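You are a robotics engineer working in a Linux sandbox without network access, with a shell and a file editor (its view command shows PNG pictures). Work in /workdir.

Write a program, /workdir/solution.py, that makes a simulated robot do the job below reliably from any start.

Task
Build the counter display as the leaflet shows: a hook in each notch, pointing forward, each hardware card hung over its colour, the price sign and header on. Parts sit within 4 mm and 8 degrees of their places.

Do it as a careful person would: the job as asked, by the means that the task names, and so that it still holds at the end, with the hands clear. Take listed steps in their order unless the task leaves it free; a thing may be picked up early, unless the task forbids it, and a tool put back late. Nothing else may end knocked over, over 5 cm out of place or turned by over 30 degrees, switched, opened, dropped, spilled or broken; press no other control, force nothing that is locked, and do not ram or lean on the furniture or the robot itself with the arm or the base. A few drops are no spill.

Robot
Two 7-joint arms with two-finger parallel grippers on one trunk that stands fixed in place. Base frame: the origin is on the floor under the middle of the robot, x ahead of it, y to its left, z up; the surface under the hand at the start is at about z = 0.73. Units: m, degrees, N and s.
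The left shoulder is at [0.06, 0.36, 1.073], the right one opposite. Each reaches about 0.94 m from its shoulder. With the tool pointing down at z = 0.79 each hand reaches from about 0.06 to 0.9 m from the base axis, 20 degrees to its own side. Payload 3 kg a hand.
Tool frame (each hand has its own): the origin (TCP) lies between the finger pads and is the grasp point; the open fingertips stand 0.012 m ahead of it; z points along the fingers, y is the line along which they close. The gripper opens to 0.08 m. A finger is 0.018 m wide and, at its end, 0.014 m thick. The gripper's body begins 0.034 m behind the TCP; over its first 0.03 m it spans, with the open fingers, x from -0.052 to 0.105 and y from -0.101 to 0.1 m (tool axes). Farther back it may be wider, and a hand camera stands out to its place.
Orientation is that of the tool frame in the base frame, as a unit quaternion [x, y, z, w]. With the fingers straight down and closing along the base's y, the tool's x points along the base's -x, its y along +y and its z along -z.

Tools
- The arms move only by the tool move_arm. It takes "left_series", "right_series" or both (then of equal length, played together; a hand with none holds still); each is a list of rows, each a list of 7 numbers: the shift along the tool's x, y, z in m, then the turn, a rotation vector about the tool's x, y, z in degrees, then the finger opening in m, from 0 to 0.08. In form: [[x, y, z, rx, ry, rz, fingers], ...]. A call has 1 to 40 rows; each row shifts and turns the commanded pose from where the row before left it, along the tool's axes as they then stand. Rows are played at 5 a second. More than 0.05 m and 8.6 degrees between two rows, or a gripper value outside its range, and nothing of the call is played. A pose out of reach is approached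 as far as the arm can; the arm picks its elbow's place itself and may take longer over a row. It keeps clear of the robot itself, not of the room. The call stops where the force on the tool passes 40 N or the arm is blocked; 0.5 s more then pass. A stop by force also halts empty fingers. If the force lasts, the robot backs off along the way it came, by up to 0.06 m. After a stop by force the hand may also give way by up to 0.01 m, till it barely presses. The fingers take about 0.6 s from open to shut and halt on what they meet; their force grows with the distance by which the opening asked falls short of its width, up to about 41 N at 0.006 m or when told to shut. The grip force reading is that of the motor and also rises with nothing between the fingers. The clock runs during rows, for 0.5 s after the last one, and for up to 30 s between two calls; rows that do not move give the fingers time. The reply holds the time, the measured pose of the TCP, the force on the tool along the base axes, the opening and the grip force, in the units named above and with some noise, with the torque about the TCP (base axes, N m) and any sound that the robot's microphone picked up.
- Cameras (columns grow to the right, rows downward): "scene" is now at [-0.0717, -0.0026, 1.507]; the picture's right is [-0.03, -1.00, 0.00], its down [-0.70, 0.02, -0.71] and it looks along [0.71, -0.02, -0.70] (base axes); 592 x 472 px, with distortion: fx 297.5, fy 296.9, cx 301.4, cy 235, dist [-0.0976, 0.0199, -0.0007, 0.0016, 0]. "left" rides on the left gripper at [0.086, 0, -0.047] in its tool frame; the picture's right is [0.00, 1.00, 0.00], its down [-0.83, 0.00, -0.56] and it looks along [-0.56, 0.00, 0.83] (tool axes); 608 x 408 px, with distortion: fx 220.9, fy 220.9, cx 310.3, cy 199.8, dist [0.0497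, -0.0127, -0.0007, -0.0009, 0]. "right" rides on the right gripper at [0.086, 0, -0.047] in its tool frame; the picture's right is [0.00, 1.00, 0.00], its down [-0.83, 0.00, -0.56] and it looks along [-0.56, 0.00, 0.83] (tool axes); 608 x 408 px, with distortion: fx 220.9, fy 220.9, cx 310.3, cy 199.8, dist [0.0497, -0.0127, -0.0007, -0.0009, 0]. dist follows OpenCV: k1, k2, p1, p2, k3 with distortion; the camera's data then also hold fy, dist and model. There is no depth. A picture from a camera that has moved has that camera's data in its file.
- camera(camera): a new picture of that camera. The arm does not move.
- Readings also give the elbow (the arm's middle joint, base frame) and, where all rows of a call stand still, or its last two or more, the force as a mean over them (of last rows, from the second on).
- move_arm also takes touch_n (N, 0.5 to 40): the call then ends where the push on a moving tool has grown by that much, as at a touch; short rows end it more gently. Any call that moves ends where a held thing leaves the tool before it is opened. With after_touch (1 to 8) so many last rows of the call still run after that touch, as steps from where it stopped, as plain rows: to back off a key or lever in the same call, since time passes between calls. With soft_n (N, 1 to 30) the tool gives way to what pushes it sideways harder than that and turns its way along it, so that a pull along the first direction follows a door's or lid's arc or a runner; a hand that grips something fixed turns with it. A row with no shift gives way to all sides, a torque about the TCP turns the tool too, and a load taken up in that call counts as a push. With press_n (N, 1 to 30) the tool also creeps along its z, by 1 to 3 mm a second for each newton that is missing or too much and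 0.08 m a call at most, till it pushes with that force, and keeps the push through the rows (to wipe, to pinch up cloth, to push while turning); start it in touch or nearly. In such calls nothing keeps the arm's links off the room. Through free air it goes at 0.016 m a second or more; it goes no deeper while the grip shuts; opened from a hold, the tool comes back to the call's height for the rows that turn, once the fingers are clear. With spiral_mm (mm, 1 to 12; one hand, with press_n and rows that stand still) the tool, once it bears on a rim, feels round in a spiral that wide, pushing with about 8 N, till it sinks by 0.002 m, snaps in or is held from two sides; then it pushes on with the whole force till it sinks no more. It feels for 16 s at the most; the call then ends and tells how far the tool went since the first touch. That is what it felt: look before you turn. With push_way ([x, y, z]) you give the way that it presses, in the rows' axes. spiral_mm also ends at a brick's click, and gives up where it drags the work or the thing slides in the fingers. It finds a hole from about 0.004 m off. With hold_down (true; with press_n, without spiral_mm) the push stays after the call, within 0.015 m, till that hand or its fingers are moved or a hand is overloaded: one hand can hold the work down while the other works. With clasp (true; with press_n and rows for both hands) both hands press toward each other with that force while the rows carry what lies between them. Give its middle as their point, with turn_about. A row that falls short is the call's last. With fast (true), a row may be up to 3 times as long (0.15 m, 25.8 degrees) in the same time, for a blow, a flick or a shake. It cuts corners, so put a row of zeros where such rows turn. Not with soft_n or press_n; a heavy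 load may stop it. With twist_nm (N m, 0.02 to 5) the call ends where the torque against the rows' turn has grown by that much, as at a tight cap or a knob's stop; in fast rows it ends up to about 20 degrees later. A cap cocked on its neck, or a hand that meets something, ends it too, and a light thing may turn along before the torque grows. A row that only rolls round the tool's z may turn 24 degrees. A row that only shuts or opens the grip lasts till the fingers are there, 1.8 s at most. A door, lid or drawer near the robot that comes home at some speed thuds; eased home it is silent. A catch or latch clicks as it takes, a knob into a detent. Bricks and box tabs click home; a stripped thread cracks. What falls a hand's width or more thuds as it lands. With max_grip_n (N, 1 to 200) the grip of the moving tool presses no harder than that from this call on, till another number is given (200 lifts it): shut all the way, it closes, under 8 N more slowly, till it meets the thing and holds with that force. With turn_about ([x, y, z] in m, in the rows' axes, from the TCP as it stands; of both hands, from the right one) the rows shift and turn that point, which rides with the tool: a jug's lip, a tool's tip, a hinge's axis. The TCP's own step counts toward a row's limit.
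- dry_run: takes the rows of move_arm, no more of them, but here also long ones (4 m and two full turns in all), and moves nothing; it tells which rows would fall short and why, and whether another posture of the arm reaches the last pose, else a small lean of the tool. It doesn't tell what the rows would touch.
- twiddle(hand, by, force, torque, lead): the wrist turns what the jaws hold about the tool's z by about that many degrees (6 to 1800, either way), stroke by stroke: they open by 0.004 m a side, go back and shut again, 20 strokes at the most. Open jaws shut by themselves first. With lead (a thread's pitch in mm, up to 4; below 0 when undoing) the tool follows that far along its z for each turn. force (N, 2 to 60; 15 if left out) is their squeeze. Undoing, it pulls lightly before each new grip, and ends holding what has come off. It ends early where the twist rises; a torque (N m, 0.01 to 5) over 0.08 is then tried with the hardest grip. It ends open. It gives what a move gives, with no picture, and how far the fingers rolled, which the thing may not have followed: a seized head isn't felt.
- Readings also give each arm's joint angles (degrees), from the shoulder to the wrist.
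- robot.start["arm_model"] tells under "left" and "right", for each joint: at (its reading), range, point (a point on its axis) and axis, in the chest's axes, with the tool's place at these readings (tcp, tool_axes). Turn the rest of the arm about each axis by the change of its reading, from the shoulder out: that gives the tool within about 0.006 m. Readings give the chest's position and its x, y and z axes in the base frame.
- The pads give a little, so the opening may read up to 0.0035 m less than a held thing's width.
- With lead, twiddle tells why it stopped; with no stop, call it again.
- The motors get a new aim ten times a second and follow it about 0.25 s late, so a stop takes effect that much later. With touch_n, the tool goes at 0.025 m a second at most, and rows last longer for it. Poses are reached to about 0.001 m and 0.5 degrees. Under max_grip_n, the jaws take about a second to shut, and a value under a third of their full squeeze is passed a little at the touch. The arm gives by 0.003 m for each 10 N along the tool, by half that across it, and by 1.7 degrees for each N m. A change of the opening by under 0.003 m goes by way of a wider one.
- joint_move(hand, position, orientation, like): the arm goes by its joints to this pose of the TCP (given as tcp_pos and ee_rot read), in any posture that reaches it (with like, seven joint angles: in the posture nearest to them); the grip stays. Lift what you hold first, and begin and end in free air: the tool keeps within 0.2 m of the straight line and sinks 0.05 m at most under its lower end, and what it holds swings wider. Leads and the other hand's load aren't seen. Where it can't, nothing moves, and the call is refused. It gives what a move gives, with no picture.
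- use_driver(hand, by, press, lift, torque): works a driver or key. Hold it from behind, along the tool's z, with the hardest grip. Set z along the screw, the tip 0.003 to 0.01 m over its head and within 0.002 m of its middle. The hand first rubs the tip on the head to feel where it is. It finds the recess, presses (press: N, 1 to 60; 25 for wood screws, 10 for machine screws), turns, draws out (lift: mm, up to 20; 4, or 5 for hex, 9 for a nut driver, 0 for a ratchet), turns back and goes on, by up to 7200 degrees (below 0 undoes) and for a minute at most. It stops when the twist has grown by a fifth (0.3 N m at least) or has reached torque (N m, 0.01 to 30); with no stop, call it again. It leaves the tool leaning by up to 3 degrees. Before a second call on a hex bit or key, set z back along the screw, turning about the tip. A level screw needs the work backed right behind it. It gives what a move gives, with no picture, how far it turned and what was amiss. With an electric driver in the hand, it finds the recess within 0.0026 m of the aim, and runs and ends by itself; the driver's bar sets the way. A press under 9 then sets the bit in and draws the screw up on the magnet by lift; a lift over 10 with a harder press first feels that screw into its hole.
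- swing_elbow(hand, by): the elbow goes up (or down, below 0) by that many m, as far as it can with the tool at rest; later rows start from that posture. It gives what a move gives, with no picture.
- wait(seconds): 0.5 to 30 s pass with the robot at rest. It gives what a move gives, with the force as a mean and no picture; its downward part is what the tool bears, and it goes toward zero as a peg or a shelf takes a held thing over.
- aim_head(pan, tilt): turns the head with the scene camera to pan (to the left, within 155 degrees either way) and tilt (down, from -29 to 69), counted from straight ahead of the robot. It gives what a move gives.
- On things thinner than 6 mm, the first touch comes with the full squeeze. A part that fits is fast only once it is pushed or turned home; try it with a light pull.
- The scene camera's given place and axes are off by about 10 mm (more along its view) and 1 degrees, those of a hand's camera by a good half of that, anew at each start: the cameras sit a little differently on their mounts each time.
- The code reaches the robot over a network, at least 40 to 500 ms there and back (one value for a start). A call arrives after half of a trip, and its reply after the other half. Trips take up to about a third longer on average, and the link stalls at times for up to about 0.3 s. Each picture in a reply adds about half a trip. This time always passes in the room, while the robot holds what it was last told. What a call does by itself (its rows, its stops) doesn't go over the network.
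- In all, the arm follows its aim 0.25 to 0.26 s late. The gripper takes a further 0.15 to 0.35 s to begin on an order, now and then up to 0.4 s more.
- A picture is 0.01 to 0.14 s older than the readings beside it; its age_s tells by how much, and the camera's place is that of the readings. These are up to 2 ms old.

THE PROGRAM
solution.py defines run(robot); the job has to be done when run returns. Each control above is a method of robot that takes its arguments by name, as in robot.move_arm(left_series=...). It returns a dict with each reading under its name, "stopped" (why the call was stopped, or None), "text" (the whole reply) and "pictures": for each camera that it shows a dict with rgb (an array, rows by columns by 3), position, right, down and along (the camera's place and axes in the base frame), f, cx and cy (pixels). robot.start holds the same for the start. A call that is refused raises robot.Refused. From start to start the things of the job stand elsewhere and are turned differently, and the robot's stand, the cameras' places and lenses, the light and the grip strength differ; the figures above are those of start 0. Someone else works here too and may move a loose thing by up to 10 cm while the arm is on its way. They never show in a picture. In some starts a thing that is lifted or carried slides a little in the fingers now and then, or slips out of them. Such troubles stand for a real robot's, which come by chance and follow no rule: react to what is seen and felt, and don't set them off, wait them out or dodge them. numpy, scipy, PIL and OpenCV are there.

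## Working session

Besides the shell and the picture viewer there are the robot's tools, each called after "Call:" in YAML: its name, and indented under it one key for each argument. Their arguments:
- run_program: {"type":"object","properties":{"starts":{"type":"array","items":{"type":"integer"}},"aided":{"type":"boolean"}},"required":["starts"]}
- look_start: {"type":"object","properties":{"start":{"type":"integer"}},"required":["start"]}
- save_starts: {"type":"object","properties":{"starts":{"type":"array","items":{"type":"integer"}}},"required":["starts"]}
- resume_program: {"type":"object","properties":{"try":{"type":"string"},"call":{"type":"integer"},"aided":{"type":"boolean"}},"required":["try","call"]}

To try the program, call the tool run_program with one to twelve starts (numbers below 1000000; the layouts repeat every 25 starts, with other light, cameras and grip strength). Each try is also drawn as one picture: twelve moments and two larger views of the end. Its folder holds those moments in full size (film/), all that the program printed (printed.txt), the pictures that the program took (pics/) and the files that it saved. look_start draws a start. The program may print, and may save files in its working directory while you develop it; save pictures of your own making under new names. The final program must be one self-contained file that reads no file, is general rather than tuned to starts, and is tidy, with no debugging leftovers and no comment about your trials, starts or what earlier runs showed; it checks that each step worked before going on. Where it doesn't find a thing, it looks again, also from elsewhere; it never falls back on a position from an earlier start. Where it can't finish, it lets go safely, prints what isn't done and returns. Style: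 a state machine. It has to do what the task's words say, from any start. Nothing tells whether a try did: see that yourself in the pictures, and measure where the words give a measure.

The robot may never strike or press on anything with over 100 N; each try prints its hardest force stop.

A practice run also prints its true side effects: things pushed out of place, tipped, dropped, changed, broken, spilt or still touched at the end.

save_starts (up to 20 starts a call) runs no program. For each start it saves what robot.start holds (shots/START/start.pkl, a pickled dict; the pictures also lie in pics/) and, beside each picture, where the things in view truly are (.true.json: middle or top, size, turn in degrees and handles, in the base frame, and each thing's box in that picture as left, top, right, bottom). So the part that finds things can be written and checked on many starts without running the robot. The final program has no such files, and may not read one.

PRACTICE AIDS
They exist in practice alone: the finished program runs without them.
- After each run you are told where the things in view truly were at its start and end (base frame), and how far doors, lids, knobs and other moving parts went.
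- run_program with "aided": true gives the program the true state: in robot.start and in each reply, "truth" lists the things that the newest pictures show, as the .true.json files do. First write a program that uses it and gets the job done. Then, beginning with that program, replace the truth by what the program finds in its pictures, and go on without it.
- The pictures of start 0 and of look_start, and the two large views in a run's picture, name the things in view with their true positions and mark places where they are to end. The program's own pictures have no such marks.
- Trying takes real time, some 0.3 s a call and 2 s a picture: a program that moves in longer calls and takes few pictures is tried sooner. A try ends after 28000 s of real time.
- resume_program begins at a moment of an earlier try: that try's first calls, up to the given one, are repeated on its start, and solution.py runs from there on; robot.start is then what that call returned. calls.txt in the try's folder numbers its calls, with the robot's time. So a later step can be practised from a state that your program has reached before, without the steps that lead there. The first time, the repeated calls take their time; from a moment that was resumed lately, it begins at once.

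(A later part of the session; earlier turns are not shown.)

```bash
cd /workdir; wc -l src/*.py; cat src/j_build.py
```

```text
   113 src/a_geom.py
   109 src/b_kin.py
   180 src/c_shape.py
   207 src/d_kit.py
   287 src/e_view.py
   222 src/f_world.py
   403 src/f_z_find.py
   251 src/g_arm.py
   473 src/h_plan.py
   293 src/i_eyes.py
   335 src/j_build.py
  2873 total


# ---------------------------------------------------------------- the job

State = enum.Enum("State", "SURVEY SEARCH CHOOSE APPROACH GRIP LIFT ROUTE CARRY WATCH ALIGN INSERT TRUE_UP RAKE "
                           "SET_DOWN RELEASE VERIFY RECOVER INSPECT FINISH DONE")

MOST_SETBACKS, MOST_TROUBLES, MOST_SEARCHES, MOST_ROUTES = 24, 40, 4, 6
NUDGES = np.array([(0, 0), (0, 0), (1, 0), (-1, 0), (0, 1), (0, -1), (2, 0), (-2, 0), (1, 1), (-1, -1), (1, -1), (-1, 1)]) * 1.2


class Builder:
    """The state machine. Each state is a method that does one step, checks it and names the next state."""

    def __init__(self, robot):
        self.world = World()
        self.rig = Rig(robot, self.world)
        self.eyes, self.strategy = Eyes(self.rig), Strategy(self.rig)
        self.plan = self.leg = self.way_out = None
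        self.surveys = self.searches = self.troubles = self.routes = self.nudges = 0
        self.inspected = False

    def run(self, state=State.SURVEY):
        while state is not State.DONE:
            try:
                state = getattr(self, state.name.lower())()
            except Trouble as trouble:
                print(f"{state.name.lower()}: {trouble}")
                self.troubles += 1
                state = State.DONE if state is State.FINISH else State.RECOVER if self.troubles < MOST_TROUBLES else State.FINISH
        undone = [place.name for place in self.world.places if not place.part]
        print("Not done: " + ", ".join(undone) if undone else "The display is built.")

    @property
    def arm(self):
        return self.leg.arm

    @property
    def part(self):
        return self.leg.part

    @property
    def place(self):
        return self.leg.destination.place

    def survey(self):
        for arm in self.rig.arms:
            arm.park()
        self.surveys += 1
        look = self.eyes.first_survey if self.world.leaflet.pose is None else self.eyes.survey
        look(scatter=0.05 * (self.surveys > 1))
        return State.CHOOSE

    def search(self):
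        """Seek the lost parts: first round where they were last seen, then all over the table."""
        self.searches += 1
        lost = [part for part in self.world.lost() if part.last_seen is not None]
        if self.searches > 1 or not lost:
            return State.SURVEY
        self.eyes.look_around(apply(lost[0].last_seen, lost[0].shape.middle))
        return State.CHOOSE

    def choose(self):
        self.leg = None
        if self.world.lost() and self.searches < MOST_SEARCHES:
            return State.SEARCH
        for part in self.world.lost():
            part.missing = True
        self.searches = self.routes = self.nudges = 0
        empty = [place for place in self.world.places if not place.part]
        due = next((place for place in empty if place.kind is empty[0].kind and place.setbacks < MOST_SETBACKS), None)
        if due in (None, self.world.places[-1]) and not self.inspected:
            return State.INSPECT
        if due is None:
            return State.FINISH
        self.inspected = due is self.world.places[-1]
        errand = self.strategy.errand(due)
        if errand:
            due.setbacks += 1
            self.plan, self.leg = errand
            return State.APPROACH
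        for part in self.world.parts:
            part.misses = part.misses[-2:]
        due.setbacks += MOST_SETBACKS // 3
        return State.SURVEY

    def missed(self, why):
        return Trouble(f"the {self.part.name} {why}")

    def approach(self):
        """Bring the open hand up to the part, and see that the part is where it was thought to be."""
        arm, part, grip, expected = self.arm, self.part, self.leg.grip, self.part.pose
        arm.other.park()
        postures, costs = arm.reach(site_of(self.world, part).paths(grip.takes), self.world.obstacles(part))
        arm.fingers(grip.spans[0] + 2 * FINGER_SPARE)
        way = arm.route(postures[0, 0]) if np.isfinite(costs[0]) else None
        if way is None:
            raise self.missed("is out of reach")
        arm.follow(way)
        self.eyes.glance(arm)
        self.eyes.locate(part, busy=arm)
        if part.pose is None or not within(part.miss(expected), 0.0035, 6):
            self.world.take_stock()
            return State.CHOOSE
        arm.other.park()
        if arm.feel(part.pose @ grip.takes[0] @ shift(z=-0.028)):
            raise self.missed("is not free to be taken")
        self.eyes.shoot(arm).play = 0.1
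        if not self.eyes.confirm(part, least=-0.6) or not within(part.miss(expected), 0.005, 9):
            raise self.missed("is not where it was")
        return State.GRIP

    def grip(self):
        arm, part, grip = self.arm, self.part, self.leg.grip
        target = part.pose @ grip.takes[0]
        if arm.feel(target @ shift(z=-0.004)) or arm.feel(target, step=0.0013, force=3):
            if (inv(target) @ arm.pose)[2, 3] < -0.003:
                raise self.missed("is not free to be taken")
            arm.glide(arm.pose @ shift(z=-0.0004))
        else:
            arm.settle(target, 0.0005)
        arm.fingers(0)
        width, straight, askew = arm.width, grip.widths[0], grip.spans[0]
        if not straight - PAD_GIVE < width < askew + 0.002:
            arm.fingers(max(askew, width) + 2 * FINGER_SPARE)
            raise self.missed(f"is not in the fingers as it should be: they stand at {1000 * width:.1f} mm")
        self.way_out = site_of(self.world, part).way
        self.world.vacate(part)
        tool = between(grip.poses[0], grip.takes[0], np.clip((width - straight) / (askew - straight + 1e-6), 0, 1))
        arm.hold(part, grip.but(widths=np.maximum(grip.widths, width)), tool @ shift(z=(inv(target) @ arm.pose)[2, 3]))
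        return State.LIFT

    def lift(self):
        start = self.arm.pose
        if self.arm.feel(*[moved(start, offset) for offset in self.way_out], force=10):
            self.arm.feel(start)
            self.arm.release()
            raise self.missed("is caught on something")
        self.eyes.check_hold(self.arm)
        return State.ROUTE

    def route(self):
        """See where the part can go as it now sits in the fingers; after many attempts, any free spot will do."""
        self.routes += 1
        planner = self.strategy.planner(self.part)
        errand = first_of([functools.partial(planner.onward, self.leg.destination), self.plan] * (self.routes <= MOST_ROUTES)
                          + [planner.anywhere] * (self.routes <= MOST_ROUTES + 3))
        if not errand:
            self.let_go(self.arm)
            raise Trouble(f"there is nowhere to bring the {self.part.name}")
        self.leg = errand[1]
        return State.CARRY

    def carry(self):
        self.arm.other.park()
        self.arm.travel(self.leg.postures[-1])
        if self.eyes.check_hold(self.arm):
            return State.ROUTE
        return State.WATCH if self.place else State.RAKE if self.leg.destination.catch else State.SET_DOWN

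    def watch(self):
        """Let the other hand look on while the part goes in."""
        self.eyes.watch(self.arm, self.leg.destination, self.leg.room())
        return State.ALIGN if self.may_go_in() else State.ROUTE

    def may_go_in(self):
        """Measure the hold and the place anew; tells whether the part has not slid and the arm still has room on its way in."""
        arm = self.arm
        if self.eyes.check_hold(arm, self.place):
            return False
        path = self.leg.destination.renewed(self.world).paths(arm.grip.poses)[0]
        postures, _ = arm.chain.solve(path, np.tile(arm.posture, (len(path), 1)))
        return arm.link_room(postures, self.world.obstacles(self.part)).min() > 0.004

    def tool_for(self, offset):
        """The tool's pose with the held part at this offset from its seat, and nudged as it is to be by now."""
        nudge = NUDGES[self.nudges % len(NUDGES)] @ np.diag(self.place.play)[self.place.play > 0]
        return self.part.nearest(self.world.off_seat(self.place, offset + nudge)) @ self.arm.grip.poses[0]

    def back_out(self, way):
        """Draw the part out of its place along what is left of this way."""
        depth = np.linalg.norm(self.arm.pose[:3, 3] - self.tool_for(0)[:3, 3])
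        self.arm.feel(*[self.tool_for(offset) for offset in way if np.linalg.norm(offset) > depth], force=15)

    def align(self):
        """Line the part up with its place by sight, just before it would touch."""
        arm, mouth = self.arm, self.place.way[-2]
        if not arm.feel(self.tool_for(mouth)):
            arm.settle(self.tool_for(mouth))
            if self.may_go_in():
                arm.settle(self.tool_for(mouth))
                return State.INSERT
        self.back_out(self.place.way)
        return State.ROUTE

    def sunk(self):
        """The held part's height over its seat if it seems to be below it, and so must have slid up in the fingers."""
        return min(self.part.middle[2] - apply(self.world.seat(self.place), self.part.shape.middle)[2], 0)

    def insert(self):
        """Feel the part in, and see that it is in; if it meets a rim, try a little to the side."""
        arm, place = self.arm, self.place
        way = (*place.way[-3::-1], Z * (place.drop or -0.02))
        rests = arm.feel(*[self.tool_for(offset) for offset in way], step=0.0015, force=place.force) and not place.drop
        if gap(arm.pose, self.tool_for(Z * (self.sunk() if rests else place.drop)))[0] < 0.0045:
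            self.eyes.check_hold(arm, place)
            if place.kind is CARD:
                arm.feel(self.tool_for(Z * place.drop), step=0.0015, force=place.force)
            if within(self.part.miss(self.world.off_seat(place, Z * (self.sunk() if rests else place.drop))), 0.0045, 7):
                return State.TRUE_UP if place.kind in (CROSSBAR, HEADER) else State.RELEASE
        self.back_out(place.way[:-1])
        self.nudges += 1
        if self.nudges >= len(NUDGES):
            raise self.missed("does not go into its place")
        return State.ALIGN

    def true_up(self):
        """Rock both posts back and upright again: with their feet at the front of the sockets, the cards cannot lean them."""
        arm, home = self.arm, self.world.plinth @ self.place.home
        back, side = home[:3, 0], 1 if apply(inv(home), arm.pose[:3, 3])[1] > 0 else -1
        upright = moved(arm.pose, back * (back @ (apply(home, self.part.shape.middle) - self.part.middle)))
        arm.feel(moved(upright, 0.008 * back + 0.001 * Z), step=0.0008, force=6)
        nearer_post = home @ shift(y=side * POST_Y[1] / 1000)
        arm.glide(nearer_post @ turn(Z, 0.6 * side) @ inv(nearer_post) @ arm.aim, step=0.0008)
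        arm.glide(moved(upright, 0.002 * back), step=0.001)
        return State.RELEASE

    def rake(self):
        """Lower the header's far socket behind a part and draw that nearer; it has to be sought again afterward."""
        arm, site = self.arm, self.leg.destination
        behind, stroke = site.paths(arm.grip.poses)[0, 2], site.way[0]
        if not arm.feel(moved(behind, 0.006 * Z), step=0.003, force=2):
            if arm.feel(moved(behind, -0.001 * Z), step=0.0013, force=1.5):
                arm.glide(moved(arm.aim, 0.002 * Z))
            start = arm.pose
            arm.feel(moved(start, -stroke), step=0.003, force=3)
            site.catch.pose = moved(site.catch.pose, arm.pose[:3, 3] - start[:3, 3])
            arm.glide(moved(arm.aim, 0.005 * unit(stroke)))
        arm.feel(moved(arm.pose, 0.06 * Z))
        self.world.lose(site.catch)
        site.catch.misses, self.routes = [], MOST_ROUTES
        site.catch.rakings += 1
        self.eyes.check_hold(arm)
        return State.ROUTE

    def set_down(self):
        self.arm.other.park()
        target = self.leg.destination.pose @ self.arm.grip.poses[0]
        if not self.arm.feel(moved(target, 0.005 * Z), force=3):
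            self.arm.feel(moved(target, -0.015 * Z), step=0.0013, force=2.5)
        return State.RELEASE

    def release(self):
        self.arm.release()
        if self.arm.withdraw(STANDOFF):
            raise Trouble("the hand has met something as it drew back")
        return State.VERIFY

    def verify(self):
        """See that the part has come to rest where it should."""
        part, place, let_go = self.part, self.place, self.part.pose
        self.eyes.glance(self.arm)
        if place:
            part.pose = part.nearest(self.world.rest(place))
            self.eyes.gauge(place, {})
        self.eyes.locate(part, let_go)
        if part.pose is None:
            raise Trouble(f"the {part.name} is not where it was let go")
        if place:
            place.tries += 1
            well = self.eyes.sits_well(part, place, place.tries < 3)
            if not well:
                self.eyes.look_at_part(part)
                well = self.eyes.sits_well(part, place, place.tries < 3)
            if well:
                place.fill(part)
            else:
                print(f"the {part.name} sits badly and is taken again")
        if part.kind is HEADER:
            self.eyes.update([other.part for other in self.world.places if other.part and other.kind is CARD])
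        return State.CHOOSE

    def recover(self):
        """Get the hands free, with any part set down, and have a fresh look."""
        leg, self.inspected = self.leg, False
        if leg:
            leg.part.misses.append(leg.grip.takes[0])
        if leg and leg.arm.load:
            if self.place:
                self.back_out(self.place.way)
            leg.arm.feel(moved(leg.arm.pose, 0.02 * Z))
            self.routes = max(self.routes, MOST_ROUTES)
            return State.ROUTE
        self.leg = None
        if self.world.leaflet.pose is None:
            return State.SURVEY
        if leg and not leg.arm.parked_now():
            leg.arm.withdraw(0.05)
            if leg.part.pose is not None:
                self.eyes.look_around(leg.part.middle)
        return State.CHOOSE

    def let_go(self, arm):
        """Lower the held part till it touches, and open the fingers."""
        part = arm.load
        arm.feel(moved(arm.pose, Z * (TABLE_HEIGHT - part.heights().min())), force=3)
        arm.release()
        self.world.lose(part)

    def inspect(self):
        """Look the display over before it is topped off; a part out of true is fitted anew, unless it carries another."""
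        self.eyes.views = []
        for side in (1, 1, -1, -1):
            self.eyes.look_at(apply(self.world.board, [(0.04, side * y, z) for y in (0.03, 0.1, 0.15) for z in (0.05, 0.13, 0.19)]), 0.22)
        self.eyes.update([place.part for place in self.world.places if place.part])
        for place in self.world.places:
            part, strictly = place.part, place.kind is PRICE and place.tries < 3
            if part and not self.world.bears(part) and not self.eyes.sits_well(part, place, strictly):
                print(f"the {part.name} sits badly and is taken again")
                place.part = None
        self.inspected = True
        return State.CHOOSE

    def finish(self):
        for arm in self.rig.arms:
            if arm.load:
                self.let_go(arm)
                arm.withdraw(STANDOFF)
        for arm in self.rig.arms:
            arm.park()
        return State.DONE


def run(robot):
    Builder(robot).run()
```

```bash
cd /workdir; sed -n 1,60p runs/027_start182/printed.txt | cut -c1-230; echo; echo == 175; sed -n 1,70p runs/027_start175/printed.txt | cut -c1-230
```

```text
  survey #0 t=0
  board [724.9 -30.6 740.6] crossbar[-61   0  21]; header[-163 -173   33]; post[ 99 240  96]; post[100 321  96]; price sign[-100 -301   21]; red card[ 160 -241    8]; yellow card[  21 -295   10]; blue card[ -66 -275    7]; green c
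TEST RAKE hook [215 326   2] left tilt 5 az -0 cam -0.1 [32.  -0.1 -0. ]
  approach #56 t=125
    follow #59 header 1v trust 2.4 g/a 4.0 a 6737 e 0.76/713 d 0.4 moved 1.9 0.2 err [0.4 0.5 0.9] (yaw -86.0 tilt 0)
    follow #61 header 2v trust 2.7 g/a 3.9 a 16825 e 0.80/1078 d 0.3 moved 0.1 0.0 err [0.3 0.4 1. ] (yaw -86.0 tilt 0)
    hand #69 1v trust 3.0 g/a 3.0 a 15771 e 0.89/203 d 1.0 slid [-1.5  0.  -0.2 -0.   0.2  0. ] err [-0.1  0.6  1.9] (yaw -86.0 tilt 0)
  RE-ROUTE test: header[-161 -172   85] w6 left (tilt 15 az -85 cam -0.3) -> [ 58. 341.  57.] (tilt 5 az -0 cam -0.1) real 213 cpu 39
  carry #69 t=152
    hand #74 1v trust 2.8 g/a 4.1 a 15769 e 0.85/286 d 1.0 slid [-1.2  0.  -0.  -0.   0.4  0.1] err [-1.  -0.1  1.3] (yaw 0.0 tilt 10)
  rake #74 t=161
  RAKE hook [215 326   2] stroke [32.  -0.1 -0. ]
    touch #76 short [ 0.3 -0.5  2.1] F [ 0.   0.  -1.3] [0. 4. 0.]
    touch #78 short [3.8 0.  2. ] F [ 0.6  0.  -1.3] [6. 8. 3.]
    hand #81 1v trust 2.8 g/a 4.1 a 15756 e 0.85/310 d 1.0 slid [-1.1  0.  -0.  -0.   0.2  0.1] err [-0.6  0.3  0.8] (yaw 0.0 tilt 10)
  RE-ROUTE test: header[ 67 340 119] w6 left (tilt 5 az -1 cam -0.1) -> [-150.    0.   33.] (tilt 15 az -90 cam -0.3) real 245 cpu 40
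  carry #81 t=177
    hand #86 1v trust 2.9 g/a 3.2 a 15743 e 0.86/310 d 1.0 slid [-1.5  0.   0.4 -0.   0.2  0.1] err [-0.5  0.1  1.7] (yaw -90.0 tilt 0)
  set_down #86 t=186
    touch #88 short [ 0.5  0.4 14.8] F [-1.4  0.6 -0.2] [-2.  2. -2.]
  verify #90 t=196
    follow #91 header 1v trust 2.8 g/a 4.1 a 6855 e 0.82/707 d 0.4 moved 1.2 0.6 err [-0.1  0.8  1. ] (yaw -90.0 tilt 0)
    search hook 1 views none lost 
  search #91 t=196
    follow #99 post 3v trust 2.6 g/a 3.9 a 14542 e 0.79/1234 d 0.6 moved 0.6 0.1 err [-0.6 -0.2  1. ] (yaw -90.0 tilt 0)
    follow #99 post 3v trust 2.2 g/a 2.8 a 20394 e 0.72/1264 d 0.5 moved 0.9 0.7 err [-0.8 -0.3  1.3] (yaw -90.0 tilt 0)
TEST RAKE hook [-62 255  12] left tilt 5 az -90 cam +0.1 [ -0.1 -67.   -0. ]
  approach #99 t=213
    follow #102 header 1v trust 3.4 g/a 3.6 a 5061 e 0.92/1079 d 0.7 moved 1.0 0.2 err [-1.   0.5  0.9] (yaw -90.0 tilt 0)
    follow #104 header 2v trust 3.5 g/a 3.7 a 12688 e 0.92/1705 d 0.6 moved 0.1 0.0 err [-1.   0.5  0.9] (yaw -90.0 tilt 0)
    hand #112 1v trust 3.6 g/a 2.7 a 11067 e 0.94/600 d 1.7 slid [ 0.3  0.  -2.5 -0.1  0.2  0.1] err [0.  1.1 3.7] (yaw -91.0 tilt 0)
    hand #112 1v trust 3.6 g/a 2.7 a 10703 e 0.95/592 d 1.7 slid [-0.7  0.   0.6  0.  -0.   0. ] err [0.1 1.7 2.9] (yaw -91.0 tilt 0)
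  RE-ROUTE test: header[-150    0   85] w6 left (tilt 15 az -90 cam +0.3) -> [-60. 402.  67.] (tilt 5 az -89 cam +0.1) real 317 cpu 46
  carry #112 t=236
   ! call 113 joint_move  ['heard: thud']
carry: the header has slipped out of the left hand
  recover #113 t=238
   ! call 114 move_arm stopped in row 2 (left hand): the held thing left the tool; the commanded pose is now the measured o []
    touch #114 short [  0.1 -12.3 -47.6] F [0.7 0.2 0. ] [ 1. -1. -4.]
  search #114 t=239
    follow #121 crossbar 3v trust 1.7 g/a 3.1 a 16651 e 0.64/4382 d 0.5 moved 1.4 1.1 err [-0.5 -0.5  1.6] (yaw -91.0 tilt 0)
    search header 3 views trust 1.1 g/a 4.1 a 42768 e 0.54/3498 d 0.6 [-99  69  24] err [-0.4  0.3  2.7] (yaw -90.0 tilt 72)
LEG right post: post[ 99 241  95] w12 left (tilt 60 az -0 cam +0.9) -> right post (tilt 60 az -0 cam +0.9) real 343 cpu 53
  approach #121 t=254
    follow #124 post 1v trust 1.1 g/a 3.1 a 1735 e 0.57/247 d 0.6 moved 0.6 0.3 err [-0.3 -0.6  0.6] (yaw -90.0 tilt 0)
    follow #126 post 2v trust 1.4 g/a 2.0 a 3460 e 0.60/456 d 0.5 moved 0.3 0.1 err [-0.6 -0.5  0.8] (yaw -90.0 tilt 0)
    hand #134 1v trust -1.2 g/a -0.8 a 1361 e 0.65/169 d 1.3 slid [-3.5 -0.   2.6 -0.  -1.3 -0. ] err [-2.3  0.3 -4.8] (yaw -90.0 tilt 0)
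    observer dist 264 elev 7 az -100 along-y 0.98
    hand #137 2v trust 0.5 g/a 0.0 a 4049 e 0.62/669 d 1.2 slid [ 0.8 -0.5 -0.3 -0.  -0.4  0. ] err [-1.3  0.9  0.5] (yaw -90.0 tilt 0)
  carry #137 t=282
    hand #140 1v trust -0.6 g/a -0.1 a 1422 e 0.59/187 d 1.3 slid [-0.6 -0.5  0.9 -0.  -1.1  0. ] err [-1.8 -0.2 -1.2] (yaw -90.0 tilt 0)
    hand #140 1v trust -0.6 g/a -0.1 a 1444 e 0.61/187 d 1.3 slid [ 0.6 -0.  -0.3  0.   0.   0. ] err [-1.8 -0.2 -0.5] (yaw -90.0 tilt 0)
  watch #140 t=290
    observer dist 263 elev 0 az -100 along-y 0.99
    hand #143 2v trust 1.3 g/a 0.9 a 4136 e 0.74/677 d 1.2 slid [ 0.9 -0.5 -1.1  0.1  1.  -0. ] err [-0.8  0.3  0.9] (yaw -90.0 tilt 0)
    hand #143 2v trust 1.3 g/a 0.9 a 4132 e 0.73/677 d 1.2 slid [-0.1 -0.   0.   0.   0.  -0. ] err [-0.8  0.3  0.8] (yaw -90.0 tilt 0)
    gauge 2v seat [-0.1  0.6  0.4 -0.1  0.   0. ] part-seat [ 0.6  0.2 64.5  0.2 -0.3  0.3] d 0.8 err [-0.7  0.3  1.4] (yaw -90.0 tilt 0)
    hand #149 2v trust 1.7 g/a 1.3 a 4086 e 0.75/669 d 1.2 slid [-0.8  0.   0.8 -0.  -0.3 -0. ] err [-0.4 -0.1  0.5] (yaw -90.0 tilt 0)
    gauge 2v seat [-0.2  1.   0.6 -0.1 -0.   0. ] part-seat [ 0.2 -0.4 41.9  0.3 -0.1  0.3] d 0.8 err [-0.4  0.1  1.9] (yaw -90.0 tilt 0)
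    touch #153 short [ 1.9 -1.2 21.6] F [0.2 0.6 1.3] [ 3. -9. -3.]

== 175
  survey #0 t=0
    search price sign 14 views trust 0.9 g/a 1.4 a 6386 e 0.51/1128 d 0.7 [ 201 -243    0] err [302.2  56.5 -18.5] (yaw -90.0 tilt 0)
    search red card 14 views none lost 
    follow #56 price sign 20v trust 0.9 g/a 1.4 a 9606 e 0.51/1282 d 0.7 moved 0.8 1.4 err [301.9  56.5 -19.2] (yaw -90.0 tilt 0)
    search price sign 20 views trust 0.8 g/a 1.4 a 13810 e 0.49/1376 d 0.6 [ 202 -243    0] err [303.   57.3 -19.9] (yaw -90.0 tilt 0)
  board [726.  -30.  741.2] crossbar[-61   0  20]; header[-182  132   28]; post[ 99 240  96]; post[ 99 320  96]; price sign[ 202 -243    0]; red cardlost; yellow card[ -58 -363    7]; blue card[ -22 -423   10]; green card[ 130 -33
  search #61 t=154
  survey #61 t=154
    search red card 14 views none lost 
  board [726.  -30.  741.2] crossbar[-61   0  20]; header[-182  132   29]; post[ 99 240  96]; post[ 99 320  96]; price sign[ 203 -243   -1]; red cardlost; yellow card[ -58 -362    7]; blue card[ -22 -422    9]; green card[ 130 -33
  search #93 t=222
  survey #93 t=222
    follow #123 price sign 14v trust 1.0 g/a 1.5 a 6153 e 0.53/991 d 0.7 moved 0.4 0.8 err [303.4  57.5 -21.1] (yaw -90.0 tilt 0)
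    search red card 14 views none lost 
  board [726.  -30.  741.2] crossbar[-61   0  21]; header[-182  132   29]; post[ 99 240  96]; post[ 99 320  96]; price sign[ 202 -242   -1]; red cardlost; yellow card[ -58 -362    7]; blue card[ -22 -423    9]; green card[ 130 -33
  search #123 t=284
  survey #123 t=284
    follow #153 price sign 14v trust 0.9 g/a 1.5 a 7046 e 0.52/1125 d 0.7 moved 1.1 0.2 err [303.9  57.5 -22. ] (yaw -90.0 tilt 0)
    search red card 14 views none lost 
  board [726.  -30.  741.2] crossbar[-61   0  21]; header[-182  132   28]; post[ 99 240  96]; post[ 99 320  96]; price sign[ 203 -242   -2]; red cardlost; yellow card[ -58 -362    7]; blue card[ -22 -422    9]; green card[ 130 -33
  search #153 t=346
  survey #153 t=346
    follow #183 price sign 14v trust 0.9 g/a 1.5 a 6840 e 0.52/1046 d 0.7 moved 0.3 0.5 err [304.2  57.6 -22. ] (yaw -90.0 tilt 0)
    search red card 14 views none lost 
  board [726.  -30.  741.2] crossbar[-61   0  20]; header[-182  132   28]; post[ 99 240  96]; post[ 99 320  96]; price sign[ 203 -242   -2]; red cardlost; yellow card[ -58 -362    7]; blue card[ -22 -423    9]; green card[ 130 -33
LEG right post: header[-182  132   28] w6 right (tilt 13 az 94 cam -0.2) -> [ 112. -353.   53.] (tilt 5 az 50 cam -0.1) real 515 cpu 82
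  approach #183 t=407
    follow #186 header 1v trust 1.9 g/a 3.6 a 5768 e 0.68/758 d 0.5 moved 4.4 1.8 err [1.  0.9 6. ] (yaw -86.0 tilt 2)
TEST RAKE green card [ 130 -338    7] right tilt 30 az -17 cam -0.1 [23.5 40.7 -0. ]
  approach #186 t=421
    follow #188 header 1v trust 1.8 g/a 2.2 a 4049 e 0.67/699 d 1.1 moved 3.0 0.1 err [0.8 4.  6.2] (yaw -86.0 tilt 2)
    follow #190 header 2v trust 1.7 g/a 2.2 a 11924 e 0.64/1251 d 1.1 moved 0.6 0.1 err [0.7 4.5 6. ] (yaw -86.0 tilt 2)
    hand #198 1v trust 1.2 g/a 1.3 a 6389 e 0.73/275 d 1.7 slid [-1.6  0.   5.3 -0.1  2.  -0.1] err [-0.3  6.8  1.6] (yaw -86.0 tilt 2)
    observer dist 245 elev 6 az 161 along-y 0.92
    hand #201 2v trust 2.6 g/a 1.7 a 18344 e 0.85/1279 d 1.4 slid [ 4.3  0.2  2.8  0.1  1.8 -0.1] err [0.1 0.5 1.5] (yaw -86.0 tilt 2)
    hand #201 2v trust 2.7 g/a 1.7 a 18430 e 0.85/1277 d 1.4 slid [ 0.2 -0.  -0.   0.  -0.   0. ] err [0.1 0.3 1.4] (yaw -86.0 tilt 2)
  RE-ROUTE test: header[-181  132   78] w6 right (tilt 13 az 96 cam -0.2) -> [  56. -435.   64.] (tilt 30 az -14 cam -0.1) real 560 cpu 85
  carry #201 t=445
    hand #205 1v trust 2.5 g/a 2.9 a 6039 e 0.79/279 d 1.7 slid [-0.2 -0.  -0.4 -0.1  0.2 -0.1] err [-0.7  0.8  1.4] (yaw -120.0 tilt 32)
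  rake #205 t=456
  RAKE green card [ 130 -338    7] stroke [23.5 40.7 -0. ]
    touch #207 short [-0.3  0.1  0.4] F [0.1 0.2 0.1] [ 17. -11.   3.]
    hand #212 1v trust 2.7 g/a 2.9 a 5906 e 0.83/278 d 1.7 slid [-0.2 -0.  -0.5 -0.1  0.2 -0.1] err [-0.7  1.   1.1] (yaw -120.0 tilt 31)
  RE-ROUTE test: header[  58 -430  125] w6 right (tilt 29 az -17 cam -0.1) -> [-150.    0.   33.] (tilt 17 az 90 cam -0.3) real 593 cpu 85
  carry #212 t=474
    hand #215 1v trust 2.8 g/a 3.8 a 5929 e 0.85/287 d 2.0 slid [ 0.9  0.   6.1 -0.1  1.8 -0.2] err [-0.3 -1.8  0.1] (yaw -90.0 tilt 1)
    observer dist 248 elev 21 az 161 along-y 0.88
    hand #218 2v trust 2.2 g/a 2.6 a 19301 e 0.72/1451 d 1.4 slid [ 0.8 -0.4  3.3 -0.2 -0.7 -0. ] err [ 0.  -0.1  1.7] (yaw -90.0 tilt 1)
    hand #218 2v trust 2.2 g/a 2.6 a 19565 e 0.73/1458 d 1.4 slid [-0.3  0.   0.2 -0.   0.   0. ] err [0.  0.2 1.7] (yaw -90.0 tilt 1)
  carry #218 t=484
    hand #221 1v trust 2.6 g/a 3.3 a 6439 e 0.82/293 d 1.8 slid [-0.2 -0.  -0.3  0.   0.1 -0. ] err [-0.2  0.6  2.5] (yaw -90.0 tilt 0)
  set_down #221 t=493
    touch #223 short [ 0.9 -0.1 15.4] F [ 0.7 -0.4 -0.2] [ 9.  1. -2.]
  verify #225 t=504
    follow #226 header 1v trust 3.2 g/a 4.4 a 4057 e 0.89/717 d 1.0 moved 0.5 0.2 err [0.7 0.3 1.5] (yaw -90.0 tilt 0)
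    search red card 1 views none lost 
    search green card 1 views none lost 
  search #226 t=504
    follow #232 blue card 3v trust 3.2 g/a 3.7 a 26954 e 0.78/1774 d 0.5 moved 0.8 0.5 err [0.2 0.8 2.8] (yaw 117.0 tilt 88)
    search red card 3 views none lost 
    search green card 3 views trust 2.7 g/a 3.2 a 7251 e 0.71/1222 d 0.5 [ 130 -336    8] err [0.8 0.6 2. ] (yaw 172.0 tilt 90)
TEST RAKE green card [ 130 -336    8] right tilt 5 az 30 cam -0.1 [32.1 18.5 -0. ]
  approach #232 t=513
    follow #234 header 1v trust 2.9 g/a 4.3 a 4172 e 0.84/716 d 1.1 moved 0.7 0.1 err [0.8 1.  1.4] (yaw -90.0 tilt 0)
    follow #236 header 2v trust 2.8 g/a 4.3 a 11972 e 0.81/1254 d 0.9 moved 0.5 0.0 err [0.8 0.9 1.9] (yaw -90.0 tilt 0)
ABORT
Not done: right post, left post, price sign, crossbar, hook over green, hook over blue, hook over yellow, hook over red, red card, yellow card, blue card, green card, header
end t=522 real 642 cpu 92 mem 401 calls 236 pics 97 troubles 0
```

```bash
cd /workdir; cat src/h_plan.py
```

```text
# ---------------------------------------------------------------- choosing grips and stations

MOST_RAKINGS = 7
SPOTS = np.array([shift(x, y) @ turn(Z, degrees) for x in np.arange(-0.15, 0.05, 0.015)
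                  for y in np.arange(-0.4, 0.41, 0.025) for degrees in range(0, 360, 30)])


class Site:
    """Where a part is taken from or brought to; `way` lists the offsets by which it leaves that pose.

    `catch` is another part that it is to rake in as it comes along that way."""

    def __init__(self, T, way=(0.05 * Z,), place=None, catch=None):
        self.pose, self.way, self.place, self.catch = T, np.array(way, float), place, catch

    def paths(self, grips):
        """Tool poses for each grip: drawn back, at the part, then along its way out."""
        at = self.pose @ grips
        return np.stack([at @ shift(z=-STANDOFF), at] + [moved(at, offset) for offset in self.way], 1)

    def renewed(self, world):
        """The same site of its place, as the supports have last been measured."""
        return min(sites_at(world, self.place), key=lambda site: gap(site.pose, self.pose)[1])


def sites_at(world, place):
    """The sites of a place, one for each way round that its part fits."""
    way = (place.way - place.drop * Z) @ world.seat(place)[:3, :3].T
    return [Site(world.off_seat(place, place.drop * Z) @ twin, way, place) for twin in place.kind.twins]


def site_of(world, part):
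    """A part's present site: it leaves upward, unless it is a card that hangs on a hook."""
    place = world.hanger(part)
    if not place:
        return Site(part.pose)
    seat, hole = world.seat(place), HOLE_Z / 1000 * Z
    way = apply(seat, place.way + hole) - apply(part.pose, hole)
    return Site(part.pose, [offset for offset in way if offset @ seat[:3, 0] < 0.002] or way[-1:])


class Leg:
    """One transfer by one arm: its grip, its destination and its postures there."""

    def __init__(self, part, arm, grip, destination, postures, score):
        self.part, self.arm, self.grip = part, arm, grip
        self.destination, self.postures, self.score = destination, postures, score

    def room(self):
        """The room that the arm, the hand and the part take up at the destination."""
        hand = hand_boxes(self.grip.widths[0]) + self.part.shape.solid.carried(inv(self.grip.poses[0]))
        return sum((self.arm.links(q) + hand.carried(T) for q, T in zip(self.postures, self.destination.paths(self.grip.poses)[0])),
                   Boxes())


def families(grips):
    """A number for each way of facing the part and place along it."""
    keys = np.c_[np.round(grips.takes[:, :3, :3].reshape(-1, 9) * 20), np.round(grips.points / 0.03)]
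    return np.unique(keys + 0.0, axis=0, return_inverse=True)[1].ravel()


def distinct(grips, scores, most):
    """Indices of the best grips, with only one of each family."""
    order = np.argsort(-scores)[:np.isfinite(scores).sum()]
    return order[np.sort(np.unique(families(grips.only(order)), return_index=True)[1])][:most] if len(order) else order


class Planner:
    """Finds a grip that suits both ends of a transfer, if need be with the part set down between."""

    def __init__(self, rig, part, things=None):
        self.rig, self.world, self.part, self.kind = rig, rig.world, part, part.kind
        self.ground, self.things = self.world.ground(), self.world.things(part) if things is None else things
        self.obstacles = self.ground + self.things
        self.sources = functools.cache(self.sources)

    def rate(self, arm, grips, site):
        """How well each grip suits a site, before the arm's postures are known."""
        scores = arm.chain.ease(site.paths(grips.poses)).min(1)
        if site.place:
            scores[~grips.firm] = -np.inf
        live = np.flatnonzero(np.isfinite(scores))
        clear = grips.only(live).gaps(site.pose, self.ground, 0.002) > GRAZE
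        scores[live[~clear]] = -np.inf
        live = live[clear]
        room = grips.only(live).gaps(site.pose, self.things, 0.005)
        for offset, share in itertools.product(site.way, (0.3, 0.65, 1)):
            room = np.minimum(room, grips.only(live).gaps(moved(site.pose, share * offset), self.things, 0.005, 0))
        scores[live] += np.where(room > GRAZE, (room - 0.005) * 100, -np.inf)
        return scores

    def feasible(self, arm, grips, scores, site):
        """Indices of the rated grips that the arm has postures for, and their scores less the cost of these."""
        chosen = distinct(grips, scores, 60)
        if not len(chosen):
            return chosen, np.zeros(0)
        family = families(grips)
        costs = np.full(family.max() + 1, np.inf)
        costs[family[chosen]] = arm.reach(site.paths(grips.poses[chosen]), self.obstacles)[1]
        scores = scores - costs[family]
        return np.flatnonzero(np.isfinite(scores)), scores[np.isfinite(scores)]

    def askew(self):
        """Grips at a finer choice of leans, with the open fingers askew to the part, which may turn into line as they shut."""
        T, solid, grips = self.part.pose, self.kind.shape.solid, self.kind.grips
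        grips = grips.only((np.abs((T @ grips.poses)[:, 2, 1]) < 0.7) & ((T @ grips.poses)[:, 2, 2] < 0.1))
        found = grips.only([])
        for pitch, upright, degrees in itertools.product((0, -5, 5), (True, False), (0, -11, 11, -22, 22, -33, 33, -42, 42)):
            if not degrees and not upright:
                continue
            poses = grips.turned(grips.poses[:, :3, 1], pitch) @ grips.poses
            axes = T[2, :3] if upright else unit(np.cross(T[2, :3], poses[:, :3, 1]))
            skew = grips.but(poses=poses, takes=grips.turned(axes, degrees) @ poses, margins=grips.margins * 0.4,
                             merits=grips.merits - 1 - abs(degrees) / 20, firm=grips.firm & False)
            skew = skew.only(np.isfinite([arm.chain.ease(T @ skew.takes) for arm in self.rig.arms]).any(0))
            skew = skew.only(skew.taking().gaps(T, self.obstacles, 0.002, 0) > 0)
            for width in np.unique(skew.widths):
                these = skew.only(skew.widths == width)
                for pad in (0, 4):
                    these = these.only(finger_boxes(width - 0.005).only([pad]).gaps(these.takes, solid, 0.001) < -0.002)
                turned = T @ these.takes @ inv(these.poses)
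                these = these.only((solid.gaps(turned, self.things, 0.001) > -0.002)
                                   & (self.world.sunk(self.kind.shape, turned) < 0.007))
                for span in np.arange(width + 0.002, 0.073, 0.004):
                    these = these.but(spans=np.full(len(these), span))
                    clear = hand_boxes(span + 0.003, STANDOFF, 0.004).gaps(these.takes, solid, 0.001) > 0
                    found, these = found + these.only(clear), these.only(~clear)
        return found

    def pinned(self, things):
        """Whether one of the things lies on the part or hangs on its rod."""
        if self.world.hanger(self.part):
            return False
        solid = self.part.shape.solid
        poses = np.array([moved(self.part.pose, rise * Z) for rise in np.linspace(0, 0.05, 25)])
        gaps = solid.gaps(poses, things, 0.001)
        return gaps.min() < min(gaps[0], 0) - 0.0025 or solid.only(solid.paints == Paint.STEEL).gaps(poses[:1], things, 0)[0] < -0.007

    def sources(self, askew=False):
        """For each arm that holds the part or can take it: its grips and their scores."""
        for arm in self.rig.arms:
            if arm.load is self.part:
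                return [(arm, arm.grip, np.zeros(1))]
        site, found = site_of(self.world, self.part), []
        if self.pinned(self.things):
            return []
        grips = self.askew() if askew else self.kind.grips
        misses = sum(np.abs(grips.takes[:, :3, :3] - miss[:3, :3]).max((1, 2)) < 0.3 for miss in self.part.misses)
        merits = np.where(misses < 3, grips.merits - 1.5 * misses, -np.inf)
        for arm in self.rig.arms:
            good, scores = self.feasible(arm, grips.taking(), self.rate(arm, grips.taking(), site) + merits, site)
            if len(good):
                found.append((arm, grips.only(good), scores))
        return found

    def any_sources(self):
        return self.sources(False) or self.sources(True)

    def endings(self, sites):
        """For each arm and each site, the grips with which it can bring the part there, and their scores."""
        grips, found = self.kind.grips, []
        for arm, site in itertools.product(self.rig.arms, sites):
            good, scores = self.feasible(arm, grips, self.rate(arm, grips, site) + grips.merits, site)
            if len(good):
                found.append((arm, grips.only(good), scores))
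        return found

    def direct(self, sources, sites):
        """The best leg from the sources straight to one of the sites."""
        legs = []
        for (arm, grips, scores), site in itertools.product(sources, sites):
            scores = scores + self.rate(arm, grips, site)
            chosen = distinct(grips, scores, 12)
            if len(chosen):
                bring, costs = arm.reach(site.paths(grips.poses[chosen]), self.obstacles)
                legs += [Leg(self.part, arm, grips.only([k]), site, postures, scores[k] - cost)
                         for k, postures, cost in zip(chosen, bring, costs) if np.isfinite(cost)]
        return max(legs, key=lambda leg: leg.score, default=None)

    def spots(self, shunned, rest):
        """Free places on the board to set the part down in one way, and their merits; the price sign stands only in its holder."""
        shape, board = self.kind.shape, self.world.board
        if self.kind is PRICE and rest[2, 2] > 0.99:
            poses = board @ IN_HOLDERS[PRICE][0] @ np.array(self.kind.twins)
            poses = poses[(shape.solid.gaps(poses, self.things + shunned, 0.001) > 0) & (self.part.miss(poses[0])[0] > 0.01)]
            return poses, np.zeros(len(poses))
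        poses = SPOTS @ rest
        corners = poses[:, :2, :3] @ shape.corners.T + poses[:, :2, 3:]
        poses = board @ poses[(np.abs(corners).max(2) < BOARD.high[:2] - 0.006).all(1)]
        room = Boxes([pose(shape.middle)], [(shape.high - shape.low) / 2]).gaps(poses, self.things + shunned, 0.05)
        middles = poses[:, :3, :3] @ shape.middle + poses[:, :3, 3]
        merits = room * 15 - np.abs(middles[:, 1] - board[1, 3]) - np.linalg.norm(middles - self.part.middle, axis=1)
        return poses[room > 0.008], merits[room > 0.008]

    def promise(self, options, poses):
        """A quick guess at how well the best of the grips suits each pose; all these rest in the same way.

        A grip that would sink the hand a little into the board may yet do at its edge."""
        best = np.full(len(poses), -np.inf)
        for arm, grips, scores in options if len(poses) else ():
            room = grips.gaps(poses[0], self.ground, 0.002)
            scores = scores - np.select([room > GRAZE, room > -0.03], [0, 3 - 100 * room], np.inf)
            chosen = distinct(grips, scores, 30)
            if len(chosen):
                best = np.maximum(best, (arm.chain.ease(poses[:, None] @ grips.poses[chosen]) + scores[chosen]).max(1))
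        return best

    def by_stop(self, sources, endings, layings, stations, later, shunned):
        """A leg to a station, or to a spot on the board, from which one of the endings can take the part on.

        layings: pairs of a way to rest and the way in which the part is set down for it
        later: a planner for things as they will stand by then"""
        spots = [(poses, poses @ inv(rest) @ laid, merits)
                 for rest, laid in layings for poses, merits in [later.spots(self.things + shunned, rest)]]
        promise = np.concatenate([self.promise(sources, laid) + self.promise(endings, poses) for poses, laid, _ in spots])
        poses, laid, merits = map(np.concatenate, zip(*spots))
        order = np.argsort(-(merits + promise))[:np.isfinite(promise).sum()]
        order = order[np.unique(np.geomspace(1, len(order), 200).astype(int)) - 1] if len(order) else order
        stops = [(site, site, 1) for site in stations] + [(Site(laid[k], [0.04 * Z]), Site(poses[k]), merits[k]) for k in order]
        found = []
        for end, start, merit in stops:
            suits = all(any(np.isfinite(planner.rate(arm, grips, site)).any() for arm, grips, _ in options)
                        for planner, options, site in ((later, endings, start), (self, sources, end)))
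            first = suits and self.direct(sources, [end])
            second = first and later.direct(endings, [start])
            if second:
                first.score += second.score + merit
                found.append(first)
            if len(found) >= 8:
                break
        return max(found, key=lambda leg: leg.score, default=None)

    def aside(self, endings, stations=(), later=None, shunned=Boxes()):
        """A leg to a stop from which one of the endings can take the part on, or else any firm grip."""
        firm = self.kind.grips.only(self.kind.grips.firm)
        for takers, askew, layings in itertools.product((endings, [(arm, firm, firm.merits) for arm in self.rig.arms]), (False, True),
                                                        ([(rest, rest) for rest in self.kind.stable], self.kind.tipped)):
            if takers and layings and self.sources(askew):
                leg = self.by_stop(self.sources(askew), takers, layings, stations, later or self, shunned)
                if leg:
                    return leg
        return None

    def into_the_open(self, shunned=Boxes()):
        """A leg that moves the part, in the way that it lies now, to where there is room for a grip that can turn it over."""
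        grips, up = self.kind.grips, self.part.pose[2, :3]
        rest = max((rest @ twin for rest in self.kind.rests for twin in self.kind.twins), key=lambda rest: rest[2, :3] @ up)
        turners = grips.only(np.any([grips.gaps(self.world.board @ T, self.ground, 0.002) > GRAZE for T in self.kind.stable], axis=0))
        takers = [(arm, turners, turners.merits) for arm in self.rig.arms]
        legs = (self.by_stop(self.sources(askew), takers, [(rest, rest)], (), self, shunned + self.part.solid)
                for askew in (False, True) if rest[2, :3] @ up > 0.8 and self.sources(askew))
        return next(filter(None, legs), None)

    def onward(self, site):
        """A leg that brings the held part to the site; a spot on the board may be missed by a little in height."""
        raised = [Site(moved(site.pose, rise * Z), site.way, catch=site.catch) for rise in (0, 0.003, 0.006)]
        sites = [site.renewed(self.world)] if site.place else raised
        return next(filter(None, (self.direct(self.sources(), [site]) for site in sites)), None)

    def anywhere(self):
        """A leg that lays the held part on a free spot: in a stable way if the hand allows, or else tilted as it is now."""
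        (arm, grip, _), = self.sources()
        stable = itertools.product((0, 0.003, 0.006, 0.012), self.kind.stable)
        for rise, rest in (*stable, *itertools.product((0, 0.01, 0.025), [self.kind.resting(self.part.pose[2, :3])])):
            poses, merits = self.spots(Boxes(), rest)
            poses = moved(poses, rise * Z)
            merits = merits + arm.chain.ease(poses @ grip.poses[0]) - [gap(T, self.part.pose)[1] / 100 for T in poses]
            legs = (self.direct(self.sources(), [Site(T, [0.04 * Z])]) for T in poses[np.argsort(-merits)[:20]])
            leg = next(filter(None, legs), None)
            if leg:
                return leg
        return None

    def slides(self):
        """Level shifts, the best first, by which the part can be drawn toward open ground.

        At the board's edge it swings round till its side lies along that, so only its heart has to stay clear there."""
        part, found = self.part, []
        heart = Boxes([shift(*part.core[:2], part.heights().min() + 0.005)], [np.median(part.shape.high - part.shape.low) / 2 * (X + Y)])
        for degrees in range(0, 360, 15):
            ways = np.outer(np.arange(0, 0.101, 0.005), (self.world.board @ turn(Z, degrees))[:3, 0] * (1, 1, 0))
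            shifts = np.array([pose(way) for way in ways])
            room = np.c_[part.solid.gaps(moved(shifts, 0.003 * Z), self.things, 0.001), heart.gaps(shifts, self.ground, 0.001)]
            ways = ways[np.logical_and.accumulate((room > np.minimum(room[0], 0) - 0.001).all(1))]
            left = self.world.remoteness(part.core + ways) + 0.2 * np.linalg.norm(ways, axis=1)
            found.append((left[0] - left.min(), ways[left.argmin()]))
        return [way for gain, way in sorted(found, key=lambda option: -option[0]) if gain > 0.005]

    def raking(self, catch, slide):
        """A leg in which the header's far socket is lowered behind another part and draws it along by the slide."""
        sources = [(arm, grips.only(grips.firm), scores[grips.firm]) for arm, grips, scores in self.sources()]
        shape, others, back = self.kind.shape, self.world.things(self.part, catch), -unit(slide)
        heights = catch.heights()
        floor = self.world.board[2, 3] + BOARD.low[2] * (heights.min() < self.world.board[2, 3] - 0.004)
        for beside, roll, slant in itertools.product((0, -0.008, 0.008), (0, -30, 30), sorted(range(-100, 101, 25), key=abs)):
            T = frame(0, Z, np.cross(back, Z)) @ turn(Z, slant) @ turn(X, -10) @ turn(Y, roll) @ shift(beside, -POST_Y[1] / 1000)
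            T = moved(T, (*catch.core[:2], max(floor + 0.002, heights.max() - 0.018) - apply(T, shape.corners)[:, 2].min()))
            poses = np.array([moved(T, distance * back) for distance in np.arange(0.09, 0, -0.003)])
            touch = poses[(shape.solid.gaps(poses, catch.solid, 0.001) < 0).argmax()]
            end, stroke = moved(touch, slide), 0.012 * back - slide
            path = np.array([moved(end, share * stroke + rise * Z) for share in np.linspace(0, 1, 6) for rise in (0, 0.03, 0.06)])
            if shape.solid.gaps(path, others, 0.01).min() > 0.003 and shape.solid.gaps(path, self.ground, 0.001).min() > 0:
                leg = self.direct(sources, [Site(end @ twin, [stroke, stroke + 0.06 * Z], catch=catch) for twin in self.kind.twins])
                if leg:
                    return leg
        return None


class Strategy:
    """Decides which part to move next and where to: first those that the display would shut in, then the next in order.

    It answers with errands: a function that plans a leg from where the part is, and the leg that it gives now."""

    def __init__(self, rig):
        self.rig, self.world = rig, rig.world
        self.verdicts, self.slack = {}, 0.0

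    def planner(self, part):
        """A planner for things as they stand; the hand may push loose parts aside by the slack."""
        loose = self.world.loose(part)
        small = [other for other in loose if other.kind in (HOOK, CARD)]
        return Planner(self.rig, part, sum((other.solid.grown(-self.slack) for other in small), self.world.things(part, *small)))

    def alone(self, part, filled=()):
        """A planner for the part with all loose parts gone and these places filled."""
        built = [place.kind.shape.solid.carried(self.world.board @ place.home).grown(0.003) for place in filled if not place.part]
        return Planner(self.rig, part, sum(built, self.world.things(part, *self.world.loose())))

    def at_its_turn(self, part):
        places = self.world.places
        return self.alone(part, places[:max(k for k, place in enumerate(places) if place.takes(part))])

    def places_for(self, part):
        return [place for place in self.world.places if place.takes(part) and not place.part]

    def endangered(self, part):
        """Whether the part will be out of reach when its turn has come."""
        T, verdict = self.verdicts.get(part, (None, None))
        if T is None or part.miss(T)[0] > 0.003 or part.miss(T)[1] > 3:
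            verdict = not self.at_its_turn(part).sources()
            self.verdicts[part] = part.pose, verdict
        return verdict

    def in_the_way(self, place, part):
        """The loose parts that lie where this one has to pass into the place."""
        poses = sites_at(self.world, place)[0].paths(np.eye(4)[None])[0, 1:]
        return [other for other in self.world.loose(part) if part.shape.solid.gaps(poses, other.solid, 0.002).min() < 0]

    def send(self, part, place):
        """The next leg on a part's way to a place, if need be by way of a like place or of the board."""
        planner, sites = self.planner(part), sites_at(self.world, place)
        leg = planner.direct(planner.any_sources(), sites)
        endings = not leg and planner.any_sources() and planner.endings(sites)
        if endings:
            leg = planner.aside(endings, [site for other in self.places_for(part) if other is not place and part.kind is POST
                                          and not self.in_the_way(other, part) for site in sites_at(self.world, other)])
        return leg or endings and planner.into_the_open()

    def clear(self, part, shunned=Boxes()):
        """The next leg on a part's way to a spot where it can be had at its turn."""
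        planner, later = self.planner(part), self.at_its_turn(part)
        sites = [site for place in self.places_for(part)[:1] for site in sites_at(self.world, place)]
        return planner.any_sources() and (planner.aside(later.endings(sites), (), later, shunned) or planner.into_the_open(shunned))

    def hindrances(self, part, T, options):
        """For a few of the grips on the part at T: the loose parts in the hand's way, and the room that it needs."""
        found = []
        for _, grips, scores in options:
            for k in distinct(grips, scores, 30):
                hand = hand_boxes(grips.spans[k] + 2 * FINGER_SPARE, STANDOFF, 0.005).carried(T @ grips.takes[k])
                hand += hand.carried(shift(z=0.04))
                others = [other for other in self.world.loose(part) if hand.gaps(np.eye(4)[None], other.solid, 0.002)[0] < 0.001]
                found.append((len(others) - 0.1 * scores[k], others, hand))
        return [(others, hand) for _, others, hand in sorted(found, key=lambda option: option[0])]

    def unblock(self, part, hindrances, place, depth=2):
        """An errand that takes one of the hindrances out of the way; `place` is the one that is due."""
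        tried = set()
        for others, hand in hindrances:
            for other in others:
                if other not in tried:
                    tried.add(other)
                    plans = [functools.partial(self.clear, other, hand.grown(0.01))]
                    if place.takes(other) and self.alone(part, [place]).any_sources():
                        plans.insert(0, functools.partial(self.send, other, place))
                    errand = first_of(plans) or depth and self.uncover(other, place, depth - 1)
                    if errand:
                        return errand
        return None

    def uncover(self, part, place, depth=2):
        """An errand that helps the hand to get at the part."""
        planner = self.planner(part)
        lying_on = [other for other in self.world.loose(part) if planner.pinned(other.solid)]
        if lying_on:
            return self.unblock(part, [(lying_on, part.solid.grown(0.05))], place, depth)
        if not planner.any_sources():
            return self.unblock(part, self.hindrances(part, part.pose, self.alone(part).any_sources()), place, depth)
        return None

    def make_way(self, part, place):
        """An errand that gives the hand room at a place: for a grip in which the part can be had now, or else for any."""
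        planner, sites = self.alone(part), sites_at(self.world, place)
        leg = planner.direct(planner.sources(), sites)
        if not leg:
            return self.unblock(part, self.hindrances(part, sites[0].pose, planner.endings(sites[:1])), place)
        room = leg.room().grown(0.01)
        others = [other for other in self.world.loose(part) if room.gaps(np.eye(4)[None], other.solid, 0.002)[0] < 0]
        return self.unblock(part, [(others, room)], place)

    def rake(self, part):
        """A leg in which the header serves as a rake for a part that lies on the board or the table."""
        header = next((other for other in self.world.loose(part) if other.kind is HEADER), None)
        if not header or part.rakings >= MOST_RAKINGS or part.middle[2] > self.world.board[2, 3] + 0.04:
            return None
        planner = self.planner(header)
        return next(filter(None, (planner.raking(part, slide) for slide in self.planner(part).slides())), None)

    def take_down(self, part):
        """A leg that takes the last part off the display again, if this one could be had without the display."""
        built = [place.part for place in self.world.places if place.part]
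        if built and Planner(self.rig, part, self.world.things(*self.world.loose(), *built)).any_sources():
            return self.clear(built[-1], part.solid.grown(0.08))
        return None

    def rescue(self, place):
        """An errand that gets a part away from where it is out of reach, or would be so at its turn."""
        for part in filter(self.endangered, self.world.loose()):
            errand = first_of([functools.partial(self.clear, part)]) or self.uncover(part, place)
            if not errand and not self.alone(part).any_sources():
                errand = first_of(functools.partial(plan, part) for plan in (self.rake, self.take_down))
            if errand:
                return errand
        return None

    def fill(self, place):
        """An errand that brings a part nearer to the place."""
        later = self.world.places[self.world.places.index(place):]
        parts = self.world.loose() + [other.part for other in later if other.part and other.kind is POST]
        parts = [part for part in parts if place.takes(part)]
        for part in parts:
            intruders = [other for other in self.in_the_way(place, part) if other not in parts]
            if intruders:
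                return self.unblock(part, [(intruders, Boxes())], place)
        parts = [part for part in parts if not self.in_the_way(place, part)]
        errands = [first_of([functools.partial(self.send, part, place)]) for part in parts]
        if any(errands):
            return max(filter(None, errands), key=lambda errand: errand[1].score + 10 * (errand[1].destination.place is place))
        return next(filter(None, (self.uncover(part, place) or self.make_way(part, place) for part in parts)), None)

    def stir(self, place):
        """An errand that shifts a part for the place, in the hope that it will then lie better."""
        return first_of(functools.partial(self.rake, part) for part in self.world.loose() if place.takes(part))

    def errand(self, place):
        """What to do next while this place is due."""
        for step in (self.rescue, self.fill, self.stir):
            for self.slack in (0.0, 0.003, 0.007):
                errand = step(place)
                if errand:
                    return errand
        return None


def first_of(plans):
    """The first plan that yields a leg, and that leg."""
    for plan in plans:
        leg = plan()
        if leg:
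            return plan, leg
    return None
```

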